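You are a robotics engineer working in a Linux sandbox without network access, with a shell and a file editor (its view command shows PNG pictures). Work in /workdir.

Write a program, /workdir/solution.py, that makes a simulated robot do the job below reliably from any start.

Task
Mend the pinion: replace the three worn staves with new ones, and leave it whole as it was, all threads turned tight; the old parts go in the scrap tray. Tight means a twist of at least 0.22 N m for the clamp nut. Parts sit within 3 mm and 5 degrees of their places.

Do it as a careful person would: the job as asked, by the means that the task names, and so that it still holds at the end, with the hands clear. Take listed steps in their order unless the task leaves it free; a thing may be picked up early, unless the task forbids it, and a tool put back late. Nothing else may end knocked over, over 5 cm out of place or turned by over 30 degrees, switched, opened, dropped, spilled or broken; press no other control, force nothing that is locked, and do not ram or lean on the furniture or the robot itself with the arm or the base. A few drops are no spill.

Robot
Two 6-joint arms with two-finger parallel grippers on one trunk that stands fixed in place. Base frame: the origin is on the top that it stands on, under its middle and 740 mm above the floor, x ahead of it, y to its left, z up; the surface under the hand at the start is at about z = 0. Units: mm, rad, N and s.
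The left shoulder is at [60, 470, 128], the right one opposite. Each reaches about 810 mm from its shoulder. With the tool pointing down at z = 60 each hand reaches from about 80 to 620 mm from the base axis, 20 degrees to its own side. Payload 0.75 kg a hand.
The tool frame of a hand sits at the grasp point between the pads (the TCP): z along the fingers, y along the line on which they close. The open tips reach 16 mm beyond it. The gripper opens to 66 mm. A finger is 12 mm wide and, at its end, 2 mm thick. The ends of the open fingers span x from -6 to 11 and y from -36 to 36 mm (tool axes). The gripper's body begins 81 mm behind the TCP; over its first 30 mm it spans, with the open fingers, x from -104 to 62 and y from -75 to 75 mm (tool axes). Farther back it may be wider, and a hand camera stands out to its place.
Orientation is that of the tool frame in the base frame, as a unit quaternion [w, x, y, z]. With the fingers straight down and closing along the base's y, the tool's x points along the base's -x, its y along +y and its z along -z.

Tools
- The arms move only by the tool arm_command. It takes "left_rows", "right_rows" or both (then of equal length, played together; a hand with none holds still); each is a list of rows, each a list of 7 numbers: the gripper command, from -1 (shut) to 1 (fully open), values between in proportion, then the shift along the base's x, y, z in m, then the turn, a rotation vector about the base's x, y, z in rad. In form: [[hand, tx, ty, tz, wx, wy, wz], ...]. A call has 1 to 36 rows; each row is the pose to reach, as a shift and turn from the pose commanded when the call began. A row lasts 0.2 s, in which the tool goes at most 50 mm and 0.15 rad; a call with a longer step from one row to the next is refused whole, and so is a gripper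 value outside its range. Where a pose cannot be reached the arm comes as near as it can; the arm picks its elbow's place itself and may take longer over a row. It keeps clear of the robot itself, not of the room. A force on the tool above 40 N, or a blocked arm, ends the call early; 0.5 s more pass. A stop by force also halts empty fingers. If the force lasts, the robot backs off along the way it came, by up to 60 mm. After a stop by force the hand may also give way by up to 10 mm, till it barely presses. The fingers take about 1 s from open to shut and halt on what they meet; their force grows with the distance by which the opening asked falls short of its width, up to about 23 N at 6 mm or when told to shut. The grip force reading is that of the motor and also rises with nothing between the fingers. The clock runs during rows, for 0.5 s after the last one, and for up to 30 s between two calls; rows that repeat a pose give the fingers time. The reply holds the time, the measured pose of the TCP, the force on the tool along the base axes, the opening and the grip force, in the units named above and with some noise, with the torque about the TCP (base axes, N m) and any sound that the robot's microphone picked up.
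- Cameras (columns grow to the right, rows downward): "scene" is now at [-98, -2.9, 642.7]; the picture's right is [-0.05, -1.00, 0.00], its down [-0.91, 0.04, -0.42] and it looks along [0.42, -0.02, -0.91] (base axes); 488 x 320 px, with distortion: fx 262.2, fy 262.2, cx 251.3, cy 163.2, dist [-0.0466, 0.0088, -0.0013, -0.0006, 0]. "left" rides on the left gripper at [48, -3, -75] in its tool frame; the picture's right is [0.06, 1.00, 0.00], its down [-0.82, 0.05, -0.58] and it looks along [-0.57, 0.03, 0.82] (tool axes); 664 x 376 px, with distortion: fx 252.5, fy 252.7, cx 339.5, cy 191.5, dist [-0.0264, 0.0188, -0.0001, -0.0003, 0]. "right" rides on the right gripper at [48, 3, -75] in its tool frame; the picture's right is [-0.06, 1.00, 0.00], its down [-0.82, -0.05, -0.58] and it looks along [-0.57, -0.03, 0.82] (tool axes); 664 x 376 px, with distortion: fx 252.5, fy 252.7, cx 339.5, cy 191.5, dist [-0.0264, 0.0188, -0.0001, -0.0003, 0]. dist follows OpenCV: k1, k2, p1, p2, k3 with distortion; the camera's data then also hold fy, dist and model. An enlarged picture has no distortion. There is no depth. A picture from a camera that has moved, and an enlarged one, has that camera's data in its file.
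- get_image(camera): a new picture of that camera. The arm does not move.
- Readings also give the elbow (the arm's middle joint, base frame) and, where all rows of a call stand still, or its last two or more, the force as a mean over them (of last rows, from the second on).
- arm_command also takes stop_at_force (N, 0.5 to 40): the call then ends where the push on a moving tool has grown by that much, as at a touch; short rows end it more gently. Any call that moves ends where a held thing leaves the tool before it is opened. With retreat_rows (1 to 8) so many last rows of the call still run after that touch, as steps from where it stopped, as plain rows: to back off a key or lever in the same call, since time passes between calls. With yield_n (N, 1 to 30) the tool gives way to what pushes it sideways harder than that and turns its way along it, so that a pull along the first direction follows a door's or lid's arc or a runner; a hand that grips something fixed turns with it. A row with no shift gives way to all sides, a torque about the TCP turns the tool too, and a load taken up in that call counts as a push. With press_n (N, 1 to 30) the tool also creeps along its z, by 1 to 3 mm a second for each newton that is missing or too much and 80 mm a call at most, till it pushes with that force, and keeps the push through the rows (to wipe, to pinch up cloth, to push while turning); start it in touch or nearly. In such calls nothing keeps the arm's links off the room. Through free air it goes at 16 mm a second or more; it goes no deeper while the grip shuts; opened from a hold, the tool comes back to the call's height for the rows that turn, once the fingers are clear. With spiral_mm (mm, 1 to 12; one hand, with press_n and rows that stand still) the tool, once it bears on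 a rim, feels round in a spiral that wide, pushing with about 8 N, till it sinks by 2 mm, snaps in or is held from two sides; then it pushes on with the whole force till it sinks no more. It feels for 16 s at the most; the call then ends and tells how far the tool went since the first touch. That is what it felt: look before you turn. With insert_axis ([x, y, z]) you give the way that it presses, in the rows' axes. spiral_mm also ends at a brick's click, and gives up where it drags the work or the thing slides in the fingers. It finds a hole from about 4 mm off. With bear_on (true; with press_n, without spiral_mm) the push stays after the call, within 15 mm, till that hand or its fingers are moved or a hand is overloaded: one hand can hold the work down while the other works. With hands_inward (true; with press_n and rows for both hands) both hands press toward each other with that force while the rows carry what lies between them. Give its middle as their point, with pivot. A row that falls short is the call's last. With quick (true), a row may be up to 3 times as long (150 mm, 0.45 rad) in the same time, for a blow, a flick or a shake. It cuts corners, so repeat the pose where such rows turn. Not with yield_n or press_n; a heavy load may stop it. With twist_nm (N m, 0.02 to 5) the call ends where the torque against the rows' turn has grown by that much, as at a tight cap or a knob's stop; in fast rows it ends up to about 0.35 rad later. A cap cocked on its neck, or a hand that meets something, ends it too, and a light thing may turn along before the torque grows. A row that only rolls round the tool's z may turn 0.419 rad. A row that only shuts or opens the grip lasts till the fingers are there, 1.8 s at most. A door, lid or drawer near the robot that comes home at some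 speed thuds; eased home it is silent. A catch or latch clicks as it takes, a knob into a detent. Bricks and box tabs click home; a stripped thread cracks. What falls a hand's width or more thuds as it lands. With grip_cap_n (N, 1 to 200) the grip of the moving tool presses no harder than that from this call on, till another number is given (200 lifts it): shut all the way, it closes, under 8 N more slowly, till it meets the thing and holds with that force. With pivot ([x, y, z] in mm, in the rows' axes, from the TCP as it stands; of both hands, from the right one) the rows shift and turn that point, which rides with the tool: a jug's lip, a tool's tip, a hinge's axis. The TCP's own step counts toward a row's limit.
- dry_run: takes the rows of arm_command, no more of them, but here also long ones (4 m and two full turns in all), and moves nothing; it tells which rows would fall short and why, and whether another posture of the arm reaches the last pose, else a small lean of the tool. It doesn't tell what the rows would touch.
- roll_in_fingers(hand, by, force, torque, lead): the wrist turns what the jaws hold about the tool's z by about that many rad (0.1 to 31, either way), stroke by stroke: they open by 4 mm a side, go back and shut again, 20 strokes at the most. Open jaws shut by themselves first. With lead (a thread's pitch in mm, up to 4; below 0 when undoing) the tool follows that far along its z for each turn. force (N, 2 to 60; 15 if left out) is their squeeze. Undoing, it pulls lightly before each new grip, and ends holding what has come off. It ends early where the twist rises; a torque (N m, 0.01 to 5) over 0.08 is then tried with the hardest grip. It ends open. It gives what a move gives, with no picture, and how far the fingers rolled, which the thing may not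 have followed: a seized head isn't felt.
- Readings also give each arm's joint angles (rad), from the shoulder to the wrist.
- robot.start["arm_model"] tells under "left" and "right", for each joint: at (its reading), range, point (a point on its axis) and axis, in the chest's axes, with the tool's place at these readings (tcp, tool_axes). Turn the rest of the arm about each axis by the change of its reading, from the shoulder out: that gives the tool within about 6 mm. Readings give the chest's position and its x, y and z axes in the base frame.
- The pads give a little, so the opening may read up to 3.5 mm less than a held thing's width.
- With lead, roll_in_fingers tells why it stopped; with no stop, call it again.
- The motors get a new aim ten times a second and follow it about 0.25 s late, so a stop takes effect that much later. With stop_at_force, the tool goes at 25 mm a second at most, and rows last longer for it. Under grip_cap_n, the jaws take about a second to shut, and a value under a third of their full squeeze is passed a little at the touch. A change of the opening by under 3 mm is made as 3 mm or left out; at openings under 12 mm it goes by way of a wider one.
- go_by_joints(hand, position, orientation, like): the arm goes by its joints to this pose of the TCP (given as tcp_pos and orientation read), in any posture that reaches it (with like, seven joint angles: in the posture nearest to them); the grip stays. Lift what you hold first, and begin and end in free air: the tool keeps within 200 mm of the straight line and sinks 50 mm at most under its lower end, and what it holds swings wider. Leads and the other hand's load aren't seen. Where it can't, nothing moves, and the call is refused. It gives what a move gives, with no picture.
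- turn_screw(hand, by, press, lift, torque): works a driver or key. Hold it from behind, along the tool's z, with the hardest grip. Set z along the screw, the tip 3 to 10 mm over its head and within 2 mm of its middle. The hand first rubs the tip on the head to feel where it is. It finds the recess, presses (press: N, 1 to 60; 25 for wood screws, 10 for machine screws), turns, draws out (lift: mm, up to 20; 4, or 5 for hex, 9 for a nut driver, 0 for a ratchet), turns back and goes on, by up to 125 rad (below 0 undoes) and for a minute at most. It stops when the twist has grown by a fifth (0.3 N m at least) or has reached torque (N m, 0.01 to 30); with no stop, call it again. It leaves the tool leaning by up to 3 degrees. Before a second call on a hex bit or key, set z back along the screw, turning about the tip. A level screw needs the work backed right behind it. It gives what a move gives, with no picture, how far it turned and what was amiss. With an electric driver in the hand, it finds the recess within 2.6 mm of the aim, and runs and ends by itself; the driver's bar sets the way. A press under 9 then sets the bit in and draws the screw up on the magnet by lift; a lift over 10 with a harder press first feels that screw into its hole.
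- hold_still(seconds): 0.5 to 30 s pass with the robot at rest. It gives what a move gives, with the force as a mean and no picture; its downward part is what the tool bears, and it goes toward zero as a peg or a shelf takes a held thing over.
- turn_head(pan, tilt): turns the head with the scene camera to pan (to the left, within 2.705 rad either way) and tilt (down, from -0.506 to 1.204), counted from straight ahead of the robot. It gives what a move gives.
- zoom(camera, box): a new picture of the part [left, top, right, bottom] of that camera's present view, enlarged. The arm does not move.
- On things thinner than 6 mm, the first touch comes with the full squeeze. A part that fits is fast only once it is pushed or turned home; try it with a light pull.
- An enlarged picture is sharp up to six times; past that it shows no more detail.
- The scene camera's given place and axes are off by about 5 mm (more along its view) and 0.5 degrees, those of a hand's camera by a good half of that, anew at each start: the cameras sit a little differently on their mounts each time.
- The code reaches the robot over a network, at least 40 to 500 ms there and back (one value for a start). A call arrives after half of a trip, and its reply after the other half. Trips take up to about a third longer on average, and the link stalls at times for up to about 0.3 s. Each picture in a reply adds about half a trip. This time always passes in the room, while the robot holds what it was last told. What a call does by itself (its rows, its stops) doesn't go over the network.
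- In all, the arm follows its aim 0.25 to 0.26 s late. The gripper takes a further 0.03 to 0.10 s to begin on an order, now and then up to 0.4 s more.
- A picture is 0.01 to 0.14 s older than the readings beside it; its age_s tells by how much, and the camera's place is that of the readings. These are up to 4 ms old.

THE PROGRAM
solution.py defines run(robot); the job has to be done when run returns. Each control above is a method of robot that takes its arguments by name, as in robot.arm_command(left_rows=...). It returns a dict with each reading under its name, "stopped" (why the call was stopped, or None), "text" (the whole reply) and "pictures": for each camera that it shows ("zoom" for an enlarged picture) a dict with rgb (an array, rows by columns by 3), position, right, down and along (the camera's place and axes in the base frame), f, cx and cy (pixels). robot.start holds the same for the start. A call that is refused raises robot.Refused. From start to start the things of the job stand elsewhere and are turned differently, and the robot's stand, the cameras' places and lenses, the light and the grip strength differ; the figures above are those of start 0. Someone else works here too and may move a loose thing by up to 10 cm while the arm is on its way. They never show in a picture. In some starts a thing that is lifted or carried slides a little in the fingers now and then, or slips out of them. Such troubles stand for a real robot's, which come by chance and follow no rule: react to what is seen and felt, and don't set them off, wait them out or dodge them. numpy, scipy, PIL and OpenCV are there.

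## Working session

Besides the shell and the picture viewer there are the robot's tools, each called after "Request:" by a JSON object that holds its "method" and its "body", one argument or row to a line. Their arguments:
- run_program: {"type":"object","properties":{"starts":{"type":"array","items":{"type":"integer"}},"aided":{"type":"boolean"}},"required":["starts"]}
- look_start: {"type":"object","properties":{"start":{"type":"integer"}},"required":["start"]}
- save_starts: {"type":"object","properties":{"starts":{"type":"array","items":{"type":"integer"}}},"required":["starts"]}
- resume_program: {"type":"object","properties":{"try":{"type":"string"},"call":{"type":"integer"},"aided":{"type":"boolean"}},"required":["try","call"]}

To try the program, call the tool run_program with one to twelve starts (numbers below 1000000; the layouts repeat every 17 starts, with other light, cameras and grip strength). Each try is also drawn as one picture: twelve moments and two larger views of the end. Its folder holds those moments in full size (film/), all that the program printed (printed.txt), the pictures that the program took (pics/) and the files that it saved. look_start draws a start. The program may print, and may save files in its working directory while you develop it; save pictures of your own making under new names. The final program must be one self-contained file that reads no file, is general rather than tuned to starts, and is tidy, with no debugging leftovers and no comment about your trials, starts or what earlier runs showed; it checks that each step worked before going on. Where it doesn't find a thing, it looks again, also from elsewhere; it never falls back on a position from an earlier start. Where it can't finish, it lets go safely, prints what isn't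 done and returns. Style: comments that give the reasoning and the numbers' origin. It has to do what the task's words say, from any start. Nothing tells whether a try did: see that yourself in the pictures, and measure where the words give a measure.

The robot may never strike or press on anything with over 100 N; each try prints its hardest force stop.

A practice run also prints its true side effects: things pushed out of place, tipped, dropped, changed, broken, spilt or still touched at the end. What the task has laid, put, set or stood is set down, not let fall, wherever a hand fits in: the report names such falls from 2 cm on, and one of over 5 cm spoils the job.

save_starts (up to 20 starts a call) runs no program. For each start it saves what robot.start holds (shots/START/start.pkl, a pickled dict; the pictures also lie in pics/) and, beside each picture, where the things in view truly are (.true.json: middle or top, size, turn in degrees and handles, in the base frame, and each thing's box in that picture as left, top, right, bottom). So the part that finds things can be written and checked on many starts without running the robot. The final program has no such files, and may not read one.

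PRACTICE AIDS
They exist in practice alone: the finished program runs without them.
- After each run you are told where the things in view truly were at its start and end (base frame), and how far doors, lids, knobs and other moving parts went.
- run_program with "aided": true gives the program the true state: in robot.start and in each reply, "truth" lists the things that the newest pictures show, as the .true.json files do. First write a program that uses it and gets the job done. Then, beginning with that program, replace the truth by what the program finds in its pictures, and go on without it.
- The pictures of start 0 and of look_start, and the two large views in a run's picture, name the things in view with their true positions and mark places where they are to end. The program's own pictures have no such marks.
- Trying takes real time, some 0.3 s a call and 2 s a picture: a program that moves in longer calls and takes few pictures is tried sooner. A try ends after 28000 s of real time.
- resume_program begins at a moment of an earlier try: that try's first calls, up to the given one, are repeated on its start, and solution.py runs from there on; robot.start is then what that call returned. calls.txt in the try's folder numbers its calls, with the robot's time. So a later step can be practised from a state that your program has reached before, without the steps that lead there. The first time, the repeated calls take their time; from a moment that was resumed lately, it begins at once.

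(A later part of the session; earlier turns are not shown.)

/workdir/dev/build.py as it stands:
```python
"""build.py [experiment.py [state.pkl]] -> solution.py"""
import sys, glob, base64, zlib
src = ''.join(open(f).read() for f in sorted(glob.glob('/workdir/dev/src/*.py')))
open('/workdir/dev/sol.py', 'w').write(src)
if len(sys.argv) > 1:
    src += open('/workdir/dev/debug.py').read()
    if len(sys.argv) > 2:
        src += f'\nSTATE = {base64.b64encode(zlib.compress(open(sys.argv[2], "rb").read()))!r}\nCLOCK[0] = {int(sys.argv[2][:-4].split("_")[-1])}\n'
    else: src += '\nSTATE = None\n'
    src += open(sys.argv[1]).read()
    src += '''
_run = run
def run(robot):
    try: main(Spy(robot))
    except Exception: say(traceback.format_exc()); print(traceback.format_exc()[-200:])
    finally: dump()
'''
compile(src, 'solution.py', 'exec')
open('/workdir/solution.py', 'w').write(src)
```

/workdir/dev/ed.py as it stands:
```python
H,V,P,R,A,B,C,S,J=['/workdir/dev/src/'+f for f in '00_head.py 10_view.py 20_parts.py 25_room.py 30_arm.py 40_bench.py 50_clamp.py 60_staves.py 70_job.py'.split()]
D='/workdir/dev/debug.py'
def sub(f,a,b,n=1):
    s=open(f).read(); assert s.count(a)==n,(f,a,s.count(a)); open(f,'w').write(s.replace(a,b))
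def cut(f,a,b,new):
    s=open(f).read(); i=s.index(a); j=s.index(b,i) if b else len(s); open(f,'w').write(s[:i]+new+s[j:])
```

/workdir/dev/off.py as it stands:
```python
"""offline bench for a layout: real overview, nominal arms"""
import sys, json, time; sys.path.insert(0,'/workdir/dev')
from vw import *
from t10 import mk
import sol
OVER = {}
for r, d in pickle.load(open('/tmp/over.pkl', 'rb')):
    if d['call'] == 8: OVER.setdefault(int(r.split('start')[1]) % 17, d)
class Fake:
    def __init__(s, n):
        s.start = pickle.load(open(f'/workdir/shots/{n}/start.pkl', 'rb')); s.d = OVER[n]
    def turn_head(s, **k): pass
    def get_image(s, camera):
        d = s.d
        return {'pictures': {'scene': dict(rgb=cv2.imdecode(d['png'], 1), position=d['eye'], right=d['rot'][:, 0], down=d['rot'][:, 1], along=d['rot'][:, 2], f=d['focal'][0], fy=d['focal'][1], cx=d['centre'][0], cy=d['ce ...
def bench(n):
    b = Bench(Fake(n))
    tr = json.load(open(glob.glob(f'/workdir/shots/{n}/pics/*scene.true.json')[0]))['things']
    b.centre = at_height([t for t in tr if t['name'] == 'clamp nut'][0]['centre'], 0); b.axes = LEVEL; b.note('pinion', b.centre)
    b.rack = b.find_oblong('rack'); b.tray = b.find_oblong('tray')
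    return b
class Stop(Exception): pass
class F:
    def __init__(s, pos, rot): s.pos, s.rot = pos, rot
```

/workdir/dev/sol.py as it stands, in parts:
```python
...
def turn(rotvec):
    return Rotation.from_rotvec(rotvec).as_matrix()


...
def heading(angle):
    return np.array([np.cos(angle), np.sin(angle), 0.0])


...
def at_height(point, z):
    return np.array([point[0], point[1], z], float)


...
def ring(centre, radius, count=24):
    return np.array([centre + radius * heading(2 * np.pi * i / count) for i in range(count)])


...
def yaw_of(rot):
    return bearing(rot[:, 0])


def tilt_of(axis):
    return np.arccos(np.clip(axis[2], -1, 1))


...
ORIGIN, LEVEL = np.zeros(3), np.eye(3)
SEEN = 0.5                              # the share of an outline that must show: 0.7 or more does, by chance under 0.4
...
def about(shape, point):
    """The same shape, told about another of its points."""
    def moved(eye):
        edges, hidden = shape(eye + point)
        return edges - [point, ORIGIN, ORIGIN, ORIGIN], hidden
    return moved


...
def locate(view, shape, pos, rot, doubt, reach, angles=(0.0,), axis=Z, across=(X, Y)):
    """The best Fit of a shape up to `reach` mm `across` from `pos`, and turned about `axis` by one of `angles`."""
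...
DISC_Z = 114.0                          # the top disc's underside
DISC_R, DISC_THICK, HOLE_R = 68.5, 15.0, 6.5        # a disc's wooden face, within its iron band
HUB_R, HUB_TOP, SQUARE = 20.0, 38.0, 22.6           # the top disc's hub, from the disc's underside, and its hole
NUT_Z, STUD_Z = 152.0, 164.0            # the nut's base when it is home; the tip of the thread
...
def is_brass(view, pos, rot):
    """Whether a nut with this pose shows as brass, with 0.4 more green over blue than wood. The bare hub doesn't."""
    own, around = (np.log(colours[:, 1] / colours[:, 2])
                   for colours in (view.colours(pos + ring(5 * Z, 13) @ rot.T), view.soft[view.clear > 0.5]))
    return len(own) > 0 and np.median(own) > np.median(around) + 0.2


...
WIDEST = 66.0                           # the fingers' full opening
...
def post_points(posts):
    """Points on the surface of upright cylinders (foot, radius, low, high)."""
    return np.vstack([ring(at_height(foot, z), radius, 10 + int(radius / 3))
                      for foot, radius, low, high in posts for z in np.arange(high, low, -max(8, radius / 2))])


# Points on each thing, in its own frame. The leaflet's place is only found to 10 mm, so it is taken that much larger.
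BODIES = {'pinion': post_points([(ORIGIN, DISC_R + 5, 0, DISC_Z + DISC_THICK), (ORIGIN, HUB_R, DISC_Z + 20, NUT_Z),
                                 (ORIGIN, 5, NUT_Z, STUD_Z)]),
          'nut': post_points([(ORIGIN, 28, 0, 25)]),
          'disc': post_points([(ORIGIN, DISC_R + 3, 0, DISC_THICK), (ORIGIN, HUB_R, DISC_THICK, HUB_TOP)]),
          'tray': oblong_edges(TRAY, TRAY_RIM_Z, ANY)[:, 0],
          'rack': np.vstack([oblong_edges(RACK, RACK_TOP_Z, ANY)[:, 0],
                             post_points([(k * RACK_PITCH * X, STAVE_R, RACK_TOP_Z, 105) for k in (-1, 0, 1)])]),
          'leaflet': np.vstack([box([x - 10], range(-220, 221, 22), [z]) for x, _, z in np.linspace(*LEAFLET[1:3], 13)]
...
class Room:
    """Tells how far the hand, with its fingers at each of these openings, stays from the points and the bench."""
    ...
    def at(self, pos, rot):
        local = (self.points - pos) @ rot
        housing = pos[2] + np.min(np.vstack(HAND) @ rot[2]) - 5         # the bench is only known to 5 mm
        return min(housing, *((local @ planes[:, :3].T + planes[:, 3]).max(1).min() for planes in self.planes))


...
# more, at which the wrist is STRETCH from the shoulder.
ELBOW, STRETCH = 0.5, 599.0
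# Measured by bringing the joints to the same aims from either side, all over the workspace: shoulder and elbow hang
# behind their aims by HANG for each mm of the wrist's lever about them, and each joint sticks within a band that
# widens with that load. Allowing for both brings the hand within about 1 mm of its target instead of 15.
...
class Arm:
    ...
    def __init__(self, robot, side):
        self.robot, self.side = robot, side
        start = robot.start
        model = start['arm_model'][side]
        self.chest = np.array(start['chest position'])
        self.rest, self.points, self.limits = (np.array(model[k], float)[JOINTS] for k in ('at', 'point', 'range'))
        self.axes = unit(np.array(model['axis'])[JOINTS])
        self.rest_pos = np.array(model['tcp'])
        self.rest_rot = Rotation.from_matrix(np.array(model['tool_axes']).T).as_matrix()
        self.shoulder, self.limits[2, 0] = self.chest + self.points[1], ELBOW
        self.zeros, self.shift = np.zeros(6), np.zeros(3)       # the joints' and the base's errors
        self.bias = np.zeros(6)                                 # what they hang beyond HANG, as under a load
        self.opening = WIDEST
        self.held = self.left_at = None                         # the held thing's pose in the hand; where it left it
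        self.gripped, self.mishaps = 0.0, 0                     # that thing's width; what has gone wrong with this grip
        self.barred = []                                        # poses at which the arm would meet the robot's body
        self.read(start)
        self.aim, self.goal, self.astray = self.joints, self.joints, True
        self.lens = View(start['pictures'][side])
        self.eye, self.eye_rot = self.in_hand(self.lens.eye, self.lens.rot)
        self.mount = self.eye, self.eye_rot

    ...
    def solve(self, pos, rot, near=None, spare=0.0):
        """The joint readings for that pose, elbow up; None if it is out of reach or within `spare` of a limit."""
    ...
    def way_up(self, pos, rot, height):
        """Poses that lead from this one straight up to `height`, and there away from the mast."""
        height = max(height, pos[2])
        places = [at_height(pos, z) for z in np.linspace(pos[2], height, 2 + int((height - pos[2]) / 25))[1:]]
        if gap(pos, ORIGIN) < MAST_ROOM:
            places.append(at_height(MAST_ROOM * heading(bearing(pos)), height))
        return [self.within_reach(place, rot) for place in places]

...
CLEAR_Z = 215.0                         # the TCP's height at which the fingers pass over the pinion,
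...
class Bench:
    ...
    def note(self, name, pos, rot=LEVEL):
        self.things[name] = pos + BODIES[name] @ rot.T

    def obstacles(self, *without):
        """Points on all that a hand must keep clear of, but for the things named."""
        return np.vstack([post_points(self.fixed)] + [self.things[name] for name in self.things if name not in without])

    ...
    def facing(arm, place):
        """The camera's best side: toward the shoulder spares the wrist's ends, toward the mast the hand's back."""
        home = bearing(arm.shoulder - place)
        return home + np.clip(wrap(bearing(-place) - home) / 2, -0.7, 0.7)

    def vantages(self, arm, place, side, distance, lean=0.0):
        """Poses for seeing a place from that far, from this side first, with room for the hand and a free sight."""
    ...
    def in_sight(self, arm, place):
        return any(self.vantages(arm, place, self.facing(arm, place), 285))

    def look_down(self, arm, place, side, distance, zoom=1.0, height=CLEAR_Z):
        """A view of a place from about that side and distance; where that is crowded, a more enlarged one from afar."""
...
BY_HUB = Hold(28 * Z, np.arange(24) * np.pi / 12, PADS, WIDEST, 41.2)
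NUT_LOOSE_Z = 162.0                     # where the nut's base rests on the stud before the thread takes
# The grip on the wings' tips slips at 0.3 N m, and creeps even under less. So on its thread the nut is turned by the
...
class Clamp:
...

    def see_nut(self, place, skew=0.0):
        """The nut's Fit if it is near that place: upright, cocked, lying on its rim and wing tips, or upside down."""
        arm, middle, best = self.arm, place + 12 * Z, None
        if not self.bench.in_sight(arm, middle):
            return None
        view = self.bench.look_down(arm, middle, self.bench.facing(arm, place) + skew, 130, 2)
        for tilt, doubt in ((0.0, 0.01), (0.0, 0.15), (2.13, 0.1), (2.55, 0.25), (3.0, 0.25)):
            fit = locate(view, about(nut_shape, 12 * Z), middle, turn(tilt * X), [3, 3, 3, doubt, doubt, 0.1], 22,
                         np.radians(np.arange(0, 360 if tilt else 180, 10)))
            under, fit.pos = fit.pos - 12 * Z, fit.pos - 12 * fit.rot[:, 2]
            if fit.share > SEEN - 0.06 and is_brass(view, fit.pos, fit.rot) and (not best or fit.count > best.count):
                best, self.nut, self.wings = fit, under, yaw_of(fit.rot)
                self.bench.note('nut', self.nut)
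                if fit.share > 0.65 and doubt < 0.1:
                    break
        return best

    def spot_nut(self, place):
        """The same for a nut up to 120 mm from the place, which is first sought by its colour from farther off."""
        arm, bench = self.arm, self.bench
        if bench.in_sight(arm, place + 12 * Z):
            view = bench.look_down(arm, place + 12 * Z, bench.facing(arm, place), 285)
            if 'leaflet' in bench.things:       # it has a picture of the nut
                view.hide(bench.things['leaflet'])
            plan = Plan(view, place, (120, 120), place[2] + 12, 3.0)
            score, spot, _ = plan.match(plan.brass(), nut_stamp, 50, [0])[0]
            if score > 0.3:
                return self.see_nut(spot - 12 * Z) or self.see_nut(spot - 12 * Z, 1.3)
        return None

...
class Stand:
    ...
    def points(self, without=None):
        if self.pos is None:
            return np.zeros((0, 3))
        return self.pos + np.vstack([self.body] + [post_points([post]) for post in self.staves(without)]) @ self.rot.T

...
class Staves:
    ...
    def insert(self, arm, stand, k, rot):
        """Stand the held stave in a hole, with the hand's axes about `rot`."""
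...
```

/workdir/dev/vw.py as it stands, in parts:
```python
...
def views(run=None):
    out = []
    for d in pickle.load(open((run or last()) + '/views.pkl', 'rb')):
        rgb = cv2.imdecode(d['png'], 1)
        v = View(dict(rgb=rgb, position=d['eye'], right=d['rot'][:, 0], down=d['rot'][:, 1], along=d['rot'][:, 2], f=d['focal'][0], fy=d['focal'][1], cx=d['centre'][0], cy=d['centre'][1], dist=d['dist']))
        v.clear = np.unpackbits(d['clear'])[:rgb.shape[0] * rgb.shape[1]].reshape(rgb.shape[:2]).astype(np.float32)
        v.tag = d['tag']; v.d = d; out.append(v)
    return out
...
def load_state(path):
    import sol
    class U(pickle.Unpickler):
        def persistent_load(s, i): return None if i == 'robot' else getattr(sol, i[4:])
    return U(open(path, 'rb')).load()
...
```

```bash
cd /workdir && cat > dev/t33.py <<'EOF'
import sys, time; sys.path.insert(0,'/workdir/dev')
from vw import *
def fits(view, middle, hyps):
    out=[]
    for rv, doubt in hyps:
        rv=np.array(rv,float)
        f = locate(view, about(nut_shape, 12 * Z), middle, turn(rv), [3, 3, 3, doubt, doubt, 0.1], 22, np.radians(np.arange(0, 360 if rv.any() else 180, 10)))
        f.mid=f.pos.copy(); f.pos=f.pos-12*f.rot[:,2]; f.brass=is_brass(view,f.pos,f.rot); out.append(f)
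    return out
OLD=[(0*X,.01),(0*X,.15),(2.13*X,.1),(2.55*X,.25),(3.0*X,.25)]
NEW=[(t*heading(a),.2) for t in (.3,.6) for a in np.arange(4)*np.pi/4]
if __name__=='__main__':
  for s,calls in ((0,(226,262,304,307)),(1,(226,243,248,261,365)),(16,(506,511))):
    V=views(f'/workdir/runs/046_start{s}')
    for v in V:
        if v.tag=='see_nut' and v.d['call'] in calls:
            t=time.time(); F=fits(v,v.d['prior'][0],OLD+NEW)
            print(s,v.d['call'],v.d['prior'][0],f'{time.time()-t:.1f}s')
            for i in sorted(range(len(F)),key=lambda i:-F[i].count)[:4]:
                f=F[i]; print('    ',i,f.mid,f'tilt {np.degrees(tilt_of(f.rot[:,2])):.0f} share {f.share:.2f} n {f.count}',f.brass)
EOF
python3 dev/t33.py
```

```text
0 226 [250. 129.  12.] 5.6s
     5 [256.09 119.97  16.34] tilt 20 share 0.66 n 215 True
     6 [256.09 119.95  16.26] tilt 20 share 0.64 n 209 True
     8 [256.01 120.07  17.27] tilt 20 share 0.44 n 152 True
     10 [255.64 117.83  11.22] tilt 29 share 0.40 n 131 True
0 262 [251.94 123.87  12.  ] 5.1s
     6 [256.15 120.17  15.  ] tilt 19 share 0.69 n 223 True
     5 [256.06 120.17  15.3 ] tilt 19 share 0.66 n 214 True
     9 [256.11 120.39  15.62] tilt 22 share 0.65 n 209 True
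     8 [256.43 119.83  13.71] tilt 21 share 0.49 n 162 True
0 304 [248.94 120.87  12.  ] 5.0s
     5 [256.38 120.48  14.97] tilt 19 share 0.65 n 210 True
     6 [256.6  120.45  13.86] tilt 18 share 0.57 n 184 True
     8 [257.09 120.16  11.57] tilt 19 share 0.52 n 167 True
     9 [256.73 120.39  13.19] tilt 25 share 0.46 n 151 True
0 307 [248.94 120.87  12.  ] 5.1s
     6 [261.27 120.07  13.46] tilt 21 share 0.62 n 197 True
     5 [261.86 118.4   10.88] tilt 18 share 0.52 n 164 True
     9 [261.49 118.93  10.96] tilt 26 share 0.42 n 133 True
     10 [261.65 117.35   8.47] tilt 32 share 0.38 n 119 True
1 226 [293.45 -94.34   0.31] 5.8s
     6 [300.84 -98.66  16.69] tilt 23 share 0.43 n 146 True
     10 [301.03 -94.7    3.13] tilt 30 share 0.42 n 144 True
     3 [293.63 -94.42  -1.2 ] tilt 155 share 0.55 n 137 True
     5 [299.87 -95.38   5.07] tilt 17 share 0.38 n 119 True
1 243 [302.63 -94.42  -1.2 ] 6.1s
     4 [297.25 -94.65  -0.92] tilt 168 share 0.64 n 156 True
     3 [293.67 -94.47  -0.74] tilt 153 share 0.63 n 146 True
     10 [298.52 -95.23   5.39] tilt 33 share 0.41 n 138 True
     8 [297.31 -94.07  -4.3 ] tilt 18 share 0.39 n 133 True
1 248 [297.25 -94.65  -0.92] 6.0s
     3 [293.63 -94.58  -1.01] tilt 154 share 0.70 n 166 True
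     4 [296.38 -94.95  -2.32] tilt 170 share 0.66 n 147 True
     5 [296.61 -95.56   1.84] tilt 17 share 0.43 n 136 True
     10 [296.19 -93.86  -0.95] tilt 30 share 0.40 n 132 True
1 261 [294.02 -94.11  -2.29] 5.7s
     4 [297.18 -95.53  -1.6 ] tilt 173 share 0.64 n 159 True
     10 [297.72 -95.78   5.38] tilt 26 share 0.48 n 152 True
     3 [293.53 -94.18  -0.88] tilt 152 share 0.60 n 141 True
     5 [296.26 -95.58   0.45] tilt 17 share 0.41 n 134 True
1 365 [298.73 -93.16  -5.89] 5.5s
     4 [298.12 -94.76  -2.29] tilt 168 share 0.66 n 152 True
     5 [298.11 -95.67   1.29] tilt 16 share 0.45 n 142 True
     6 [300.53 -97.15   8.01] tilt 22 share 0.43 n 139 True
     10 [294.2  -91.95 -11.35] tilt 35 share 0.36 n 121 False
16 506 [ 238. -141.   12.] 5.3s
     8 [ 234.72 -137.16   17.92] tilt 23 share 0.75 n 249 True
     12 [ 234.41 -137.6    16.65] tilt 27 share 0.52 n 175 True
     7 [ 234.87 -136.39   18.06] tilt 21 share 0.52 n 173 True
     5 [ 237.03 -139.69   18.11] tilt 17 share 0.46 n 152 True
16 511 [ 241.08 -137.32   -1.36] 5.0s
     7 [ 236.36 -137.47   13.49] tilt 20 share 0.45 n 146 True
     11 [ 241.1  -140.57   -8.54] tilt 34 share 0.40 n 137 True
     12 [ 239.81 -140.37   -1.98] tilt 28 share 0.38 n 128 True
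     4 [ 240.43 -139.25   -3.55] tilt 170 share 0.52 n 124 True
```

```bash
cd /workdir && cat > dev/t34.py <<'EOF'
import sys, time, glob; sys.path.insert(0,'/workdir/dev')
from t33 import *
from multiprocessing import Pool
NEW=[(.35*heading(a),.2) for a in np.arange(4)*np.pi/4]
def pick(F, floor):
    best=None
    for i,f in enumerate(F):
        if f.share>SEEN-.06 and f.brass and (not best or f.count>best[1].count) and f.mid[2]>floor:
            best=(i,f)
            if f.share>.65 and i==0: break
    return best
def txt(b): return 'none' if not b else f'{b[0]} {b[1].mid.round()} tilt {np.degrees(tilt_of(b[1].rot[:,2])):.0f} {b[1].share:.2f} n{b[1].count}'
def job(d):
    out=[]; n=0
    for v in views(d):
        if v.tag!='see_nut': continue
        m=v.d['prior'][0]; m2=at_height(m,max(m[2],12))
        F=fits(v,m,OLD[:1])
        if F[0].share>.65 and F[0].brass: continue
        F+=fits(v,m,OLD[1:]); G=(F if m2[2]==m[2] else fits(v,m2,OLD))+fits(v,m2,NEW)
        a,b=pick(F,-99),pick(G,4); n+=1
        if bool(a)!=bool(b) or a and (np.linalg.norm(a[1].mid-b[1].mid)>2.5 or abs(tilt_of(a[1].rot[:,2])-tilt_of(b[1].rot[:,2]))>.1):
            out.append(f"{d[-11:]} {v.d['call']} old {txt(a)} | new {txt(b)}")
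    return out+[f'{d} {n}']
if __name__=='__main__':
    with Pool(2) as p:
        for o in p.imap(job,sorted(glob.glob('/workdir/runs/04[56]_*'))): print('\n'.join(o),flush=True)
EOF
OMP_NUM_THREADS=1 OPENBLAS_NUM_THREADS=1 timeout 570 python3 dev/t34.py > /tmp/t34.txt; cat /tmp/t34.txt
```

```text
/workdir/runs/045_start0 10
/workdir/runs/045_start1 16
/workdir/runs/045_start12 19
/workdir/runs/045_start16 9
/workdir/runs/045_start2 28
/workdir/runs/045_start4 6
/workdir/runs/045_start6 21
/workdir/runs/045_start9 0
/046_start0 226 old none | new 5 [256. 120.  16.] tilt 20 0.65 n213
/046_start0 262 old none | new 5 [256. 120.  15.] tilt 19 0.66 n215
/046_start0 296 old none | new 6 [256. 120.  17.] tilt 20 0.66 n219
/046_start0 299 old none | new 6 [262. 121.  13.] tilt 21 0.65 n210
/046_start0 304 old none | new 5 [256. 120.  15.] tilt 19 0.65 n211
/046_start0 307 old none | new 5 [261. 120.  14.] tilt 21 0.61 n194
/workdir/runs/046_start0 28
/046_start1 219 old none | new 6 [301. -99.  17.] tilt 24 0.68 n219
/046_start1 221 old 3 [293. -94.   0.] tilt 154 0.48 n124 | new 6 [301. -98.  18.] tilt 24 0.70 n225
/046_start1 226 old 3 [294. -94.  -1.] tilt 155 0.55 n137 | new 6 [301. -99.  17.] tilt 24 0.71 n227
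/046_start1 239 old none | new 6 [301. -98.  17.] tilt 24 0.70 n224
/046_start1 243 old 4 [297. -95.  -1.] tilt 168 0.64 n156 | new 6 [301. -99.  18.] tilt 24 0.70 n206
/046_start1 248 old 3 [294. -95.  -1.] tilt 154 0.70 n166 | new 6 [301. -99.  17.] tilt 24 0.70 n219
/046_start1 256 old 4 [294. -94.  -2.] tilt 160 0.48 n116 | new 6 [301. -98.  18.] tilt 23 0.57 n182
/046_start1 261 old 4 [297. -96.  -2.] tilt 173 0.64 n159 | new 6 [301. -99.  17.] tilt 24 0.68 n218
/046_start1 273 old 4 [297. -94.  -4.] tilt 166 0.55 n135 | new 6 [302. -99.  17.] tilt 24 0.72 n247
/046_start1 278 old 4 [298. -95.  -3.] tilt 169 0.63 n139 | new 6 [303. -98.  17.] tilt 24 0.69 n225
/046_start1 286 old 4 [298. -94.  -3.] tilt 167 0.67 n150 | new 6 [303. -98.  17.] tilt 24 0.74 n244
/046_start1 291 old 4 [298. -95.  -2.] tilt 169 0.64 n146 | new 6 [303. -99.  18.] tilt 24 0.72 n237
/046_start1 302 old 3 [295. -95.  -1.] tilt 152 0.64 n154 | new 6 [303. -99.  17.] tilt 24 0.76 n251
/046_start1 307 old 4 [298. -94.  -4.] tilt 166 0.45 n111 | new 6 [302. -98.  17.] tilt 24 0.71 n243
/046_start1 319 old 3 [294. -96.  -1.] tilt 152 0.64 n153 | new 6 [303. -99.  17.] tilt 24 0.72 n226
/046_start1 324 old 4 [299. -94.  -7.] tilt 168 0.47 n116 | new 6 [303. -98.  17.] tilt 24 0.69 n237
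/046_start1 334 old 4 [298. -95.  -2.] tilt 168 0.63 n145 | new 6 [303. -99.  18.] tilt 24 0.73 n229
/046_start1 339 old 4 [299. -95.  -2.] tilt 170 0.65 n157 | new 6 [303. -98.  17.] tilt 24 0.70 n229
/046_start1 347 old 4 [298. -94.  -2.] tilt 166 0.70 n156 | new 6 [303. -99.  17.] tilt 24 0.77 n256
/046_start1 352 old 3 [295. -96.  -0.] tilt 150 0.58 n147 | new 6 [303. -99.  17.] tilt 24 0.71 n235
/046_start1 360 old 4 [299. -93.  -6.] tilt 167 0.49 n118 | new 6 [303. -98.  17.] tilt 23 0.71 n243
/046_start1 365 old 4 [298. -95.  -2.] tilt 168 0.66 n152 | new 6 [303. -98.  17.] tilt 24 0.70 n221
/workdir/runs/046_start1 28
046_start16 506 old 4 [ 241. -137.   -1.] tilt 166 0.58 n140 | new 8 [ 235. -137.   18.] tilt 23 0.75 n250
046_start16 511 old 4 [ 240. -139.   -4.] tilt 170 0.52 n124 | new 8 [ 235. -138.   18.] tilt 22 0.71 n229
/workdir/runs/046_start16 22
/workdir/runs/046_start4 20
```

```bash
cd /workdir && sed -n '243,256p;293,305p' runs/046_start0/say.txt | grep -v 'FIT' | cut -c1-230; sed -n '225,230p' runs/046_start0/calls.txt | cut -c1-400; python3 - <<'EOF'
import pickle, numpy as np, glob
s=pickle.load(open(sorted(glob.glob('/workdir/shots/*/start.pkl'))[0],'rb'))
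print(np.array(s['arm_model']['left']['range']).round(2))
EOF
```

```text
[220 575s] LEAFLET [ 459.33 -203.91    2.68] 0.97
[222 578s] LEAFLET [ 458.54 -206.55    2.21] 0.87
[223 584s]   l.travel (1) look_down pos [220.7 148.3 222.1] lag [-1.9 -0.8  0.6] w 66.00 tz 0.04 
[225 589s]   l.travel (1) look_down pos [248.5 144.7 132. ] lag [ 0.2 -0.1  0.5] w 66.00 tz 0.00 
[228 602s] TEXT arm_command ["left hand out of reach, approached as far as the arm can: row 9 (row 9: the arm can't take that pose from this posture; short by 8.0 mm and 0.052 rad)"]
[228 602s] !! Mishap the left arm was stopped: a pose was out of reach play<follow
[230 605s]   l.fingers 66.00 (1) come_clear pos [209.2 198.9 133.3] lag [-0.3  0.1 -0.6] w 66.00 tz 0.03 
[231 608s]   l.glide (1) come_clear pos [209.2 198.8 162.7] lag [-0.3 -0.1 -1.2] w 66.00 tz 0.02 
[234 617s]   l.travel (3) look_down pos [196.3  42.  228.9] lag [-0.3  0.2  0.4] w 66.00 tz 0.02 
[257 677s]   l.travel (1) look_down pos [268.8  64.4 221.9] lag [1.6 0.5 0.5] w 66.00 tz -0.08 
[259 681s]   l.travel (1) look_down pos [186.2 170.2 222.5] lag [-0.3 -0.4  1.1] w 66.00 tz 0.03 
[261 685s]   l.travel (1) look_down pos [239.3 127.8 145.7] lag [ 2.2 -1.7 14.3] w 65.20 tz -0.10 
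[264 698s] TEXT arm_command ["left hand out of reach, approached as far as the arm can: row 5 (row 5: the arm can't take that pose from this posture; short by 15.0 mm and 0.035 rad)"]
[264 698s] !! Mishap the left arm was stopped: a pose was out of reach play<follow
[266 701s]   l.fingers 66.00 (1) come_clear pos [210.1 193.2 113.2] lag [-0.  -0.1 -0.6] w 66.00 tz 0.00 
[267 703s]   l.glide (1) come_clear pos [210.4 192.8 142.4] lag [ 0.4 -0.5 -1.3] w 66.00 tz 0.05 
[270 713s]   l.travel (3) look_down pos [196.1  41.8 228.7] lag [-0.4 -0.   0.3] w 66.00 tz -0.02 
225 589.1 s arm_command
226 589.2 s zoom
227 599.6 s arm_command
228 602.2 s arm_command
229 603.8 s hold_still
230 605.1 s arm_command
[[-3.05  3.05]
 [-1.82  1.22]
 [ 0.    0.  ]
 [ 0.03  3.11]
 [-3.05  3.05]
 [-1.83  2.2 ]
 [-3.05  3.05]]
```

```bash
cd /workdir && ls runs/046_start0 | head -20; cat > /tmp/t.py <<'EOF'
import sys; sys.path.insert(0,'/workdir/dev')
from vw import *
import glob
st=sorted(glob.glob('/workdir/runs/046_start0/state_nut_off_2*.pkl'))[0]; print(st)
bench,clamp,_=load_state(st); arm=clamp.arm
place=np.array([250,129,0.]); mid=place+12*Z
for skew in (0,1.3):
    for pose in bench.vantages(arm,mid,bench.facing(arm,place)+skew,130):
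        print(skew,pose[0],np.degrees(yaw_of(pose[1])).round(),np.degrees(tilt_of(-pose[1][:,2])).round(),arm.solve(*pose), Room(bench.obstacles(),WIDEST).at(*pose))
        for p in arm.way_up(*pose,CLEAR_Z): print('      ',p[0],arm.solve(*p))
        break
print(arm.zeros, arm.bias)
EOF
python3 /tmp/t.py
```

```text
calls.txt
film
film.png
pics
printed.txt
say.txt
solution.py
state_disc_off_330.pkl
state_nut_off_154.pkl
state_nut_off_210.pkl
state_nut_off_28.pkl
state_survey_0.pkl
state_take_nut_136.pkl
state_take_nut_196.pkl
views.pkl
/workdir/runs/046_start0/state_nut_off_210.pkl
[-0.02  0.   -0.01  0.02  0.04 -0.03] [0. 0. 0. 0. 0. 0.]
```

```bash
cd /workdir && sed -i 's/skew,130)/skew,195)/' /tmp/t.py && python3 /tmp/t.py; sed -n '224,229p' runs/046_start0/calls.txt; grep -n 'out of reach' runs/0[34]*/say.txt | cut -c1-260 | tail -12
```

```text
/workdir/runs/046_start0/state_nut_off_210.pkl
0 [248.29 144.75 131.45] 96.0 0.0 [ 1.07  0.11  1.77 -0.02  1.23 -0.39] 14.398900339600269
       [248.29 144.75 152.34] [ 1.07  0.09  1.72 -0.02  1.3  -0.39]
       [248.29 144.75 173.23] [ 1.07  0.08  1.66 -0.02  1.37 -0.39]
       [248.29 144.75 194.11] [ 1.07  0.07  1.61 -0.02  1.43 -0.39]
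       [248.29 144.75 215.  ] [ 1.07  0.06  1.54 -0.02  1.5  -0.39]
1.3 [210.99 198.04 102.73] -64.0 49.0 [ 1.08 -0.42  2.69  0.27 -0.01  2.84] 26.14116781720766
       [210.99 198.04 125.18] [ 1.08 -0.49  2.68  0.12  0.02  2.99]
       [210.99 198.04 147.64] [ 1.08 -0.56  2.69  0.55 -0.02  2.56]
       [210.99 198.04 170.09] [ 1.08 -0.62  2.67  0.21  0.01  2.9 ]
       [210.99 198.04 192.55] [ 1.08 -0.68  2.65  0.14  0.03  2.97]
       [210.99 198.04 215.  ] [ 1.08 -0.72  2.62  0.11  0.05  3.  ]
[-0.02  0.   -0.01  0.02  0.04 -0.03] [0. 0. 0. 0. 0. 0.]
224 583.9 s get_image
225 589.1 s arm_command
226 589.2 s zoom
227 599.6 s arm_command
228 602.2 s arm_command
229 603.8 s hold_still
runs/032_start27/say.txt:210:[207 534s] TEXT arm_command ['right hand out of reach, approached as far as the arm can: row 3 (row 3: the arm is stretched; short by 21.0 mm and 0.017 rad)']
runs/032_start27/say.txt:217:[216 554s] TEXT arm_command ['right hand out of reach, approached as far as the arm can: row 3 (row 3: the arm is stretched; short by 17.0 mm and 0.017 rad)']
runs/032_start27/say.txt:223:[219 557s] TEXT arm_command ['right hand out of reach, approached as far as the arm can: row 1 (row 1: the arm is stretched; short by 8.0 mm and 0.0 rad)']
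runs/032_start27/say.txt:257:[241 613s] TEXT arm_command ['right hand out of reach, approached as far as the arm can: row 11 (row 11: joint 6 at its end (1 is at the shoulder); short by 2.0 mm and 0.122 rad)', 'stops so far: 1, the hardest at 52 N']
runs/038_start27/say.txt:1:[3 10s] TEXT arm_command ['left hand out of reach, approached as far as the arm can: row 1 (row 1: the arm would meet the other arm; short by 6.0 mm and 0.052 rad)']
runs/038_start27/say.txt:2:[3 10s] !! Mishap the left arm was stopped: a pose was out of reach play<follow
runs/038_start27/say.txt:24:<run_path>.Mishap: the left arm was stopped: a pose was out of reach
runs/039_start27/say.txt:2:[2 6s] TEXT arm_command ['left hand out of reach, approached as far as the arm can: row 18 (row 18: the arm would meet the other arm; short by 9.0 mm and 0.017 rad)', 'stops so far: 1, the hardest at 40 N', 'stopped in row 19 (left h
runs/046_start0/say.txt:252:[228 602s] TEXT arm_command ["left hand out of reach, approached as far as the arm can: row 9 (row 9: the arm can't take that pose from this posture; short by 8.0 mm and 0.052 rad)"]
runs/046_start0/say.txt:253:[228 602s] !! Mishap the left arm was stopped: a pose was out of reach play<follow
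runs/046_start0/say.txt:301:[264 698s] TEXT arm_command ["left hand out of reach, approached as far as the arm can: row 5 (row 5: the arm can't take that pose from this posture; short by 15.0 mm and 0.035 rad)"]
runs/046_start0/say.txt:302:[264 698s] !! Mishap the left arm was stopped: a pose was out of reach play<follow
```

```bash
cd /workdir && cat > /tmp/e3.py <<'EOF'
import sys; sys.path.insert(0,'/workdir/dev')
from ed import *
sub(C, "NUT_LOOSE_Z = 162.0 ", '''# How the nut may lie, as a tilt and the doubt about that: upright; cocked any way, as on the edge of the pinion's
# plate; on its rim and its wing tips; upside down.
NUT_TILTS = [(0 * X, 0.01), (0 * X, 0.15), *((0.35 * heading(k * np.pi / 4), 0.2) for k in range(4)),
             (2.13 * X, 0.1), (2.55 * X, 0.25), (3.0 * X, 0.25)]
NUT_LOOSE_Z = 162.0 ''')
cut(C, "    def see_nut(self, place, skew=0.0):", "    def spot_nut(self, place):", '''    def see_nut(self, place, skew=0.0):
        """The nut's Fit if it is near that place, however it lies."""
        arm, middle, best = self.arm, at_height(place, max(place[2], 0) + 12), None
        if not self.bench.in_sight(arm, middle):
            return None
        view = self.bench.look_down(arm, middle, self.bench.facing(arm, place) + skew, 130, 2)
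        for tilt, doubt in NUT_TILTS:
            fit = locate(view, about(nut_shape, 12 * Z), middle, turn(tilt), [3, 3, 3, doubt, doubt, 0.1], 22,
                         np.radians(np.arange(0, 360 if tilt.any() else 180, 10)))
            under, fit.pos = fit.pos - 12 * Z, fit.pos - 12 * fit.rot[:, 2]
            # An upright nut looks much like one that is upside down and farther off, which would be in the bench.
            if fit.share > SEEN - 0.06 and under[2] > -8 and is_brass(view, fit.pos, fit.rot):
                if not best or fit.count > best.count:
                    best, self.nut, self.wings = fit, under, yaw_of(fit.rot)
                    self.bench.note('nut', self.nut)
                if fit.share > 0.65 and doubt < 0.1:
                    break
        return best

''')
cut(R, "# Points on each thing, in its own frame.", "          'tray': oblong", '''# Points on each thing, in its own frame. The leaflet's place is only found to 10 mm, so it is taken that much larger.
DISC_TOP = np.vstack([post_points([(ORIGIN, HUB_R, DISC_THICK, HUB_TOP)])] +
                     [ring(DISC_THICK * Z, radius, 30) for radius in (31, 42, 53, 63)])
BODIES = {'pinion': np.vstack([post_points([(ORIGIN, DISC_R + 5, 0, DISC_Z + DISC_THICK), (ORIGIN, 5, NUT_Z, STUD_Z)]),
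                               DISC_Z * Z + DISC_TOP]),
          'nut': post_points([(ORIGIN, 28, 0, 25)]),
          'disc': np.vstack([post_points([(ORIGIN, DISC_R + 3, 0, DISC_THICK)]), DISC_TOP]),
''')
sub(A, "ELBOW, STRETCH = 0.5, 599.0\n", "ELBOW, STRETCH = 0.5, 599.0\nCUFF = 0.15                             # likewise the wrist is kept bent, for when it is straight two axes coincide\n")
sub(A, "        self.shoulder, self.limits[2, 0] = self.chest + self.points[1], ELBOW\n", "        self.shoulder, self.limits[[2, 4], 0] = self.chest + self.points[1], (ELBOW, CUFF)\n")
EOF
python3 /tmp/e3.py; python3 dev/build.py dev/y13.py; cat dev/t32.py | head -60; cat dev/t30.py | head -50
```

```text
"""things moved by 50..100 mm: can they still be seen and taken?"""
from off import *
from multiprocessing import Pool
from scipy.spatial import cKDTree
def one(n):
    b = bench(n); b.note('nut', b.centre + NUT_Z * Z); c = Clamp(b); arm = c.arm; rng = np.random.default_rng(n)
    c.disc_home = (b.centre + DISC_Z * Z, LEVEL)
    got = []
    def stop(self, pos, rot, *a): got.append((pos, rot)); raise Stop
    Arm.travel = stop; Bench.use = lambda s, a: a
    def plan(f, *a):
        got.clear()
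        try: f(*a)
        except Stop: return got[-1]
        except Trouble: return None
    home = {}
    for name, held, spots in (('nut', (np.array([.7, 0, 21]), DOWN.T @ turn(np.pi / 2 * Z)), lambda: b.free_spots(arm, 35, [ring(s, 95) for s in b.free_spots(arm, DISC_R)[:1]])),
                              ('disc', (np.array([3.5, 0, 36]), DOWN.T), lambda: b.free_spots(arm, DISC_R))):
        S = spots(); arm.held = held; pos, rot = plan(b.set_down, arm, S); arm.held = None
        home[name] = at_height(pos + rot @ held[0], 0), rot @ held[1]; b.note(name, *home[name])
    home['rack'], home['tray'] = (b.rack[0], turn(b.rack[1] * Z)), (b.tray[0], turn(b.tray[1] * Z))
    res = []
    for name in ('nut', 'disc', 'rack', 'tray'):
        for i in range(8):
            for _ in range(200):
                p = home[name][0] + heading(rng.uniform(0, 6.28)) * rng.uniform(50, 100); rot = home[name][1]
                b.note(name, p, rot); ob = b.obstacles(name); ob = ob[ob[:, 2] < 60]
                sides = ConvexHull(b.things[name][:, :2]).equations
                if np.max(ob[:, :2] @ sides[:, :2].T + sides[:, 2], 1).min() > 8: break
            why = ''
            if name == 'nut':
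                c.nut, c.wings = p, yaw_of(rot)
                why = 'sight' if not b.in_sight(arm, p + 12 * Z) else '' if plan(c.take_nut, F(p, rot)) else 'grip'
            elif name == 'disc':
                why = 'sight' if not b.in_sight(arm, p + 15 * Z) else '' if plan(c.take_disc, F(p, rot)) else 'grip'
            elif name == 'rack':
                s = Staves(b); s.rack.pos, s.rack.rot = p, rot; a = b.nearest(p); s.cage.filled -= {2, 4, 7}
                if not plan(s.see_rack, a): why = 'sight'
                for k, slot in zip((2, 4, 7), range(3)):
                    g = s.grip_in_cage(a, k)
                    if not g: why += ' cage'
                    elif not s.grip_in_rack(a, slot, lean_on(g[1][2]), np.arange(-4, 5) * 0.05): why += f' slot{slot}'
                    s.cage.filled.add(k); s.rack.filled.discard(slot)
            else:
                s = Staves(b); s.tray = p, yaw_of(rot); a = b.nearest(p)
                if not plan(s.see_tray, a): why = 'sight'
                for k in (2, 4, 7):
                    g = s.grip_in_cage(a, k); foot = s.cage.foot(k)
                    a.held = (g[1].T @ (foot - g[0]), g[1].T); s.cage.filled.discard(k); s.scrapped = (2, 4, 7).index(k)
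                    try: s.into_tray(a)
                    except Trouble: why += f' lay{k}'
                    a.held = None
            res.append((name, bool(why)))
            if why: print(f'L{n}', name, why, 'from', home[name][0][:2].round(), 'to', p[:2].round(), 'pinion', round(gap(p, b.centre)), 'mast', round(gap(p, ORIGIN)), 'shoulder', round(gap(p, (arm if name in ('nut', 'disc') else b.nearest(p)).shoulder)), flush=True)
        b.note(name, *home[name])
    return res
if __name__ == '__main__':
    from collections import Counter
    print(sorted(Counter(sum(Pool(2).map(one, [n for n in range(17) if n in OVER]), [])).items()))
"""share of places at which a lying nut has no hold"""
from off import *
from multiprocessing import Pool
def one(n):
    b = bench(n); b.note('nut', b.centre + NUT_Z * Z); c = Clamp(b); arm = c.arm; rng = np.random.default_rng(n)
    got = []
    def come(pos, rot, opening): got.append(opening); raise Stop
    c.come_down = come
    res = []
    for i in range(14):
        kind = ('pinion', 'disc', 'tray')[0 if i < 8 else 1 if i < 11 else 2]
        while True:
            yaw = rng.uniform(0, 6.28); rot = turn(yaw * Z) @ turn(2.13 * X)
            if kind == 'pinion': p = b.centre + heading(rng.uniform(0, 6.28)) * rng.uniform(88, 140); z = 0
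            elif kind == 'disc': p = b.centre + heading(rng.uniform(0, 6.28)) * rng.uniform(38, 58); z = 129
            else: p = b.tray[0] + turn(b.tray[1] * Z) @ [rng.uniform(-65, 65), rng.uniform(-45, 45), 0]; z = 4
            pos = at_height(p, z + 15.2)
            pts = pos + np.vstack([s.edges[::5, 0] for s in NUT]) @ rot.T
            ob = b.obstacles('nut')
            if np.min(np.linalg.norm(pts[:, None, :2] - ob[ob[:, 2] > z + 4][None, :, :2], axis=2)) > (3 if kind != 'disc' else 2) and gap(p, ORIGIN) > 85 or kind == 'disc' and np.min(np.hypot(*(pts - b.centre)[:, :2].T)) > 20: break
        c.nut, c.wings = pos + 12 * rot[:, 2] - 12 * Z, yaw; got.clear()
        try: c.take_nut(F(pos, rot))
        except Stop: res.append((kind, 'tips' if got[0] == WIDEST else 'any'))
        except Trouble: res.append((kind, 'NONE')); print(n, kind, (p - b.centre)[:2].round(), round(gap(p, b.centre)), 'mast', round(gap(p, ORIGIN)), 'wings rel', np.degrees(wrap(yaw - bearing(p - b.centre), np.pi)).round(), flush=True)
    return res
if __name__ == '__main__':
    from collections import Counter
    print(sorted(Counter(sum(Pool(2).map(one, [n for n in range(17) if n in OVER]), [])).items()))
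```

```bash
cd /workdir/dev && sed -i 's/c.nut, c.wings = p, yaw_of(rot)$/c.nut, c.wings, c.failures = p, yaw_of(rot), 0/' t32.py && sed -i 's/yaw; got.clear()/yaw; got.clear(); c.failures = 0/' t30.py && export OMP_NUM_THREADS=1 OPENBLAS_NUM_THREADS=1 && time timeout 280 python3 t32.py | tail -8; time timeout 280 python3 t30.py | tail -1
```

```text
[(('disc', False), 128), (('nut', False), 128), (('rack', False), 128), (('tray', False), 128)]
[(('disc', 'any'), 8), (('disc', 'tips'), 40), (('pinion', 'NONE'), 42), (('pinion', 'any'), 41), (('pinion', 'tips'), 45), (('tray', 'NONE'), 22), (('tray', 'any'), 15), (('tray', 'tips'), 11)]
real	1m33.117s
user	3m1.108s
sys	0m1.344s

real	0m31.621s
user	0m55.837s
sys	0m1.196s
```

Request:
{"method": "run_program", "body": {
  "starts": [1,16,0,12]
}}

```text
start 1: the program ran to its end; ended at 496 s after 193 calls; force stops 0; side effects: lp disc is still touched; picture: runs/047_start1/film.png
truly, at the start (base frame, mm): pale stave middle [245.0, -60.0, 76.0], turned -90.0 degrees; pale stave middle [402.0, 280.0, 54.0], turned -108.0 degrees; pale stave middle [280.0, 25.0, 76.0], turned -90.0 degrees; pale stave middle [384.0, 223.0, 54.0], turned -108.0 degrees; pale stave middle [210.0, 25.0, 76.0], turned -90.0 degrees; pale stave middle [365.0, 166.0, 54.0], turned -108.0 degrees; pale stave middle [210.0, -45.0, 76.0], turned -90.0 degrees; top disc middle [245.0, -10.0, 133.0], turned -90.0 degrees; clamp nut middle [245.0, -10.0, 165.0], turned -90.0 degrees; worn stave middle [280.0, -45.0, 76.0], turned -90.0 degrees; worn stave middle [245.0, 40.0, 76.0], turned -90.0 degrees; worn stave middle [195.0, -10.0, 76.0], turned -90.0 degrees; scrap top [218.0, -265.0, 4.0], turned -106.0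 degrees; scrap tray middle [218.0, -265.0, 18.0], turned -106.0 degrees; stave rack middle [384.0, 223.0, 8.0], turned -108.0 degrees; lantern leaflet middle [510.0, -273.0, 133.0], turned -101.0 degrees
truly, at the end (base frame, mm): pale stave middle [245.0, -60.0, 76.0], turned -90.0 degrees; pale stave middle [402.0, 280.0, 54.0], turned -108.0 degrees; pale stave middle [295.0, -10.0, 76.0], turned -90.0 degrees; pale stave middle [280.0, 25.0, 76.0], turned -90.0 degrees; pale stave middle [384.0, 223.0, 54.0], turned -108.0 degrees; pale stave middle [210.0, 25.0, 76.0], turned -90.0 degrees; pale stave middle [365.0, 166.0, 54.0], turned -108.0 degrees; pale stave middle [210.0, -45.0, 76.0], turned -90.0 degrees; top disc middle [291.0, -401.0, 307.0], turned -103.0 degrees; clamp nut middle [416.0, -201.0, 21.0], turned -20.0 degrees; worn stave middle [280.0, -45.0, 76.0], turned -90.0 degrees; worn stave middle [245.0, 40.0, 76.0], turned -90.0 degrees; worn stave middle [195.0, -10.0, 76.0], turned -90.0 degrees; scrap top [218.0, -265.0, 4.0], turned -106.0 degrees; lantern leaflet middle [512.0, -273.0, 133.0], turned -101.0 degrees; scrap tray middle [218.0, -265.0, 18.0], turned -106.0 degrees
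NUT the nut was not found DISC there is no free place on the bench
~~~~~~^^^^^^^^^^^^^^^^^^^^^^^^^^^^^^^^^^^
  File "solution.py", line 1258, in set_down
    raise Trouble('there is no free place on the bench')
<run_path>.Trouble: there is no free place on the bench

start 16: the program ran to its end; ended at 684 s after 263 calls; force stops 0; side effects: none; picture: runs/047_start16/film.png
truly, at the start (base frame, mm): pale stave middle [295.0, -110.0, 76.0], turned -90.0 degrees; pale stave middle [181.0, 290.0, 54.0], turned -80.0 degrees; pale stave middle [330.0, -25.0, 76.0], turned -90.0 degrees; pale stave middle [191.0, 230.0, 54.0], turned -80.0 degrees; pale stave middle [260.0, -25.0, 76.0], turned -90.0 degrees; pale stave middle [202.0, 171.0, 54.0], turned -80.0 degrees; pale stave middle [260.0, -95.0, 76.0], turned -90.0 degrees; top disc middle [295.0, -60.0, 133.0], turned -90.0 degrees; clamp nut middle [295.0, -60.0, 165.0], turned -90.0 degrees; worn stave middle [330.0, -95.0, 76.0], turned -90.0 degrees; worn stave middle [295.0, -10.0, 76.0], turned -90.0 degrees; worn stave middle [245.0, -60.0, 76.0], turned -90.0 degrees; scrap top [227.0, -260.0, 4.0], turned -126.0 degrees; scrap tray middle [227.0, -260.0, 18.0], turned -126.0 degrees; lantern leaflet middle [545.0, -263.0, 133.0], turned -86.0 degrees; stave rack middle [191.0, 230.0, 8.0], turned -80.0 degrees
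truly, at the end (base frame, mm): pale stave middle [295.0, -110.0, 76.0], turned -90.0 degrees; pale stave middle [181.0, 290.0, 54.0], turned -80.0 degrees; pale stave middle [345.0, -60.0, 76.0], turned -90.0 degrees; pale stave middle [330.0, -25.0, 76.0], turned -90.0 degrees; pale stave middle [191.0, 230.0, 54.0], turned -80.0 degrees; pale stave middle [260.0, -25.0, 76.0], turned -90.0 degrees; pale stave middle [202.0, 171.0, 54.0], turned -80.0 degrees; pale stave middle [260.0, -95.0, 76.0], turned -90.0 degrees; top disc middle [51.0, -177.0, 19.0], turned -68.0 degrees; clamp nut middle [286.0, -159.0, 9.0], turned 174.0 degrees; worn stave middle [330.0, -95.0, 76.0], turned -90.0 degrees; worn stave middle [295.0, -10.0, 76.0], turned -90.0 degrees; worn stave middle [245.0, -60.0, 76.0], turned -90.0 degrees; scrap top [226.0, -260.0, 4.0], turned -126.0 degrees; scrap tray middle [226.0, -260.0, 18.0], turned -126.0 degrees; lantern leaflet middle [545.0, -263.0, 133.0], turned -86.0 degrees
n NUT the hand finds no room at the nut

start 0: the program ran to its end; ended at 1125 s after 420 calls; force stops 9, the hardest at 64 N; side effects: none; picture: runs/047_start0/film.png
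truly, at the start (base frame, mm): pale stave middle [298.0, 333.0, 54.0], turned -94.0 degrees; pale stave middle [230.0, 75.0, 76.0], turned -90.0 degrees; pale stave middle [294.0, 273.0, 54.0], turned -94.0 degrees; pale stave middle [160.0, 75.0, 76.0], turned -90.0 degrees; pale stave middle [290.0, 213.0, 54.0], turned -94.0 degrees; pale stave middle [160.0, 5.0, 76.0], turned -90.0 degrees; top disc middle [195.0, 40.0, 133.0], turned -90.0 degrees; clamp nut middle [195.0, 40.0, 165.0], turned -90.0 degrees; worn stave middle [145.0, 40.0, 76.0], turned -90.0 degrees; scrap top [234.0, -188.0, 4.0], turned -118.0 degrees; stave rack middle [294.0, 273.0, 8.0], turned -94.0 degrees; lantern leaflet middle [459.0, -210.0, 133.0], turned -90.0 degrees; scrap tray middle [234.0, -188.0, 18.0], turned -118.0 degrees
truly, at the end (base frame, mm): pale stave middle [195.0, -10.0, 76.0], turned -90.0 degrees; pale stave middle [298.0, 333.0, 54.0], turned -94.0 degrees; pale stave middle [245.0, 40.0, 76.0], turned -91.0 degrees; pale stave middle [230.0, 75.0, 76.0], turned -91.0 degrees; pale stave middle [294.0, 273.0, 54.0], turned -94.0 degrees; pale stave middle [160.0, 75.0, 76.0], turned -90.0 degrees; pale stave middle [290.0, 213.0, 54.0], turned -94.0 degrees; pale stave middle [160.0, 5.0, 76.0], turned -90.0 degrees; top disc middle [117.0, 246.0, 19.0], turned -96.0 degrees; clamp nut middle [275.0, 93.0, 13.0], turned 82.0 degrees; worn stave middle [230.0, 5.0, 76.0], turned -90.0 degrees; worn stave middle [195.0, 90.0, 76.0], turned -90.0 degrees; worn stave middle [145.0, 40.0, 76.0], turned -90.0 degrees; scrap top [234.0, -188.0, 4.0], turned -118.0 degrees; stave rack middle [294.0, 273.0, 8.0], turned -94.0 degrees; lantern leaflet middle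 [459.0, -210.0, 133.0], turned -90.0 degrees
n NUT the left arm was stopped: stopped in row 24 (left hand): the force on the tool passed its limit at 55 N (the readings are from after the stop); the commanded pose is now the measured one

start 12: the program ran to its end; ended at 46 s after 26 calls; force stops 0; side effects: none; picture: runs/047_start12/film.png
truly, at the start (base frame, mm): pale stave middle [295.0, -10.0, 76.0], turned -90.0 degrees; pale stave middle [224.0, 347.0, 54.0], turned -81.0 degrees; pale stave middle [330.0, 75.0, 76.0], turned -90.0 degrees; pale stave middle [233.0, 288.0, 54.0], turned -81.0 degrees; pale stave middle [260.0, 75.0, 76.0], turned -90.0 degrees; pale stave middle [242.0, 229.0, 54.0], turned -81.0 degrees; pale stave middle [260.0, 5.0, 76.0], turned -90.0 degrees; top disc middle [295.0, 40.0, 133.0], turned -90.0 degrees; clamp nut middle [295.0, 40.0, 165.0], turned -90.0 degrees; worn stave middle [330.0, 5.0, 76.0], turned -90.0 degrees; worn stave middle [295.0, 90.0, 76.0], turned -90.0 degrees; worn stave middle [245.0, 40.0, 76.0], turned -90.0 degrees; scrap top [275.0, -242.0, 4.0], turned -61.0 degrees; stave rack middle [233.0, 288.0, 8.0], turned -81.0 degrees; scrap tray middle [275.0, -242.0, 18.0], turned -61.0 degrees; lantern leaflet middle [551.0, -229.0, 133.0], turned -90.0 degrees
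truly, at the end (base frame, mm): pale stave middle [295.0, -10.0, 76.0], turned -90.0 degrees; pale stave middle [224.0, 347.0, 54.0], turned -81.0 degrees; pale stave middle [330.0, 75.0, 76.0], turned -90.0 degrees; pale stave middle [233.0, 288.0, 54.0], turned -81.0 degrees; pale stave middle [260.0, 75.0, 76.0], turned -90.0 degrees; pale stave middle [242.0, 229.0, 54.0], turned -81.0 degrees; pale stave middle [260.0, 5.0, 76.0], turned -90.0 degrees; top disc middle [295.0, 40.0, 133.0], turned -90.0 degrees; clamp nut middle [295.0, 40.0, 165.0], turned -90.0 degrees; worn stave middle [330.0, 5.0, 76.0], turned -90.0 degrees; worn stave middle [295.0, 90.0, 76.0], turned -90.0 degrees; worn stave middle [245.0, 40.0, 76.0], turned -90.0 degrees; scrap top [275.0, -242.0, 4.0], turned -61.0 degrees; stave rack middle [233.0, 288.0, 8.0], turned -81.0 degrees; scrap tray middle [275.0, -242.0, 18.0], turned -61.0 degrees; lantern leaflet middle [551.0, -229.0, 133.0], turned -90.0 degrees
 ~~~~~~~~~~~~~~^^^^^^^^^^^^^^^
  File "solution.py", line 1188, in calibrate
    raise Trouble(f'the {arm.side} arm could not be calibrated')
<run_path>.Trouble: the right arm could not be calibrated
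```

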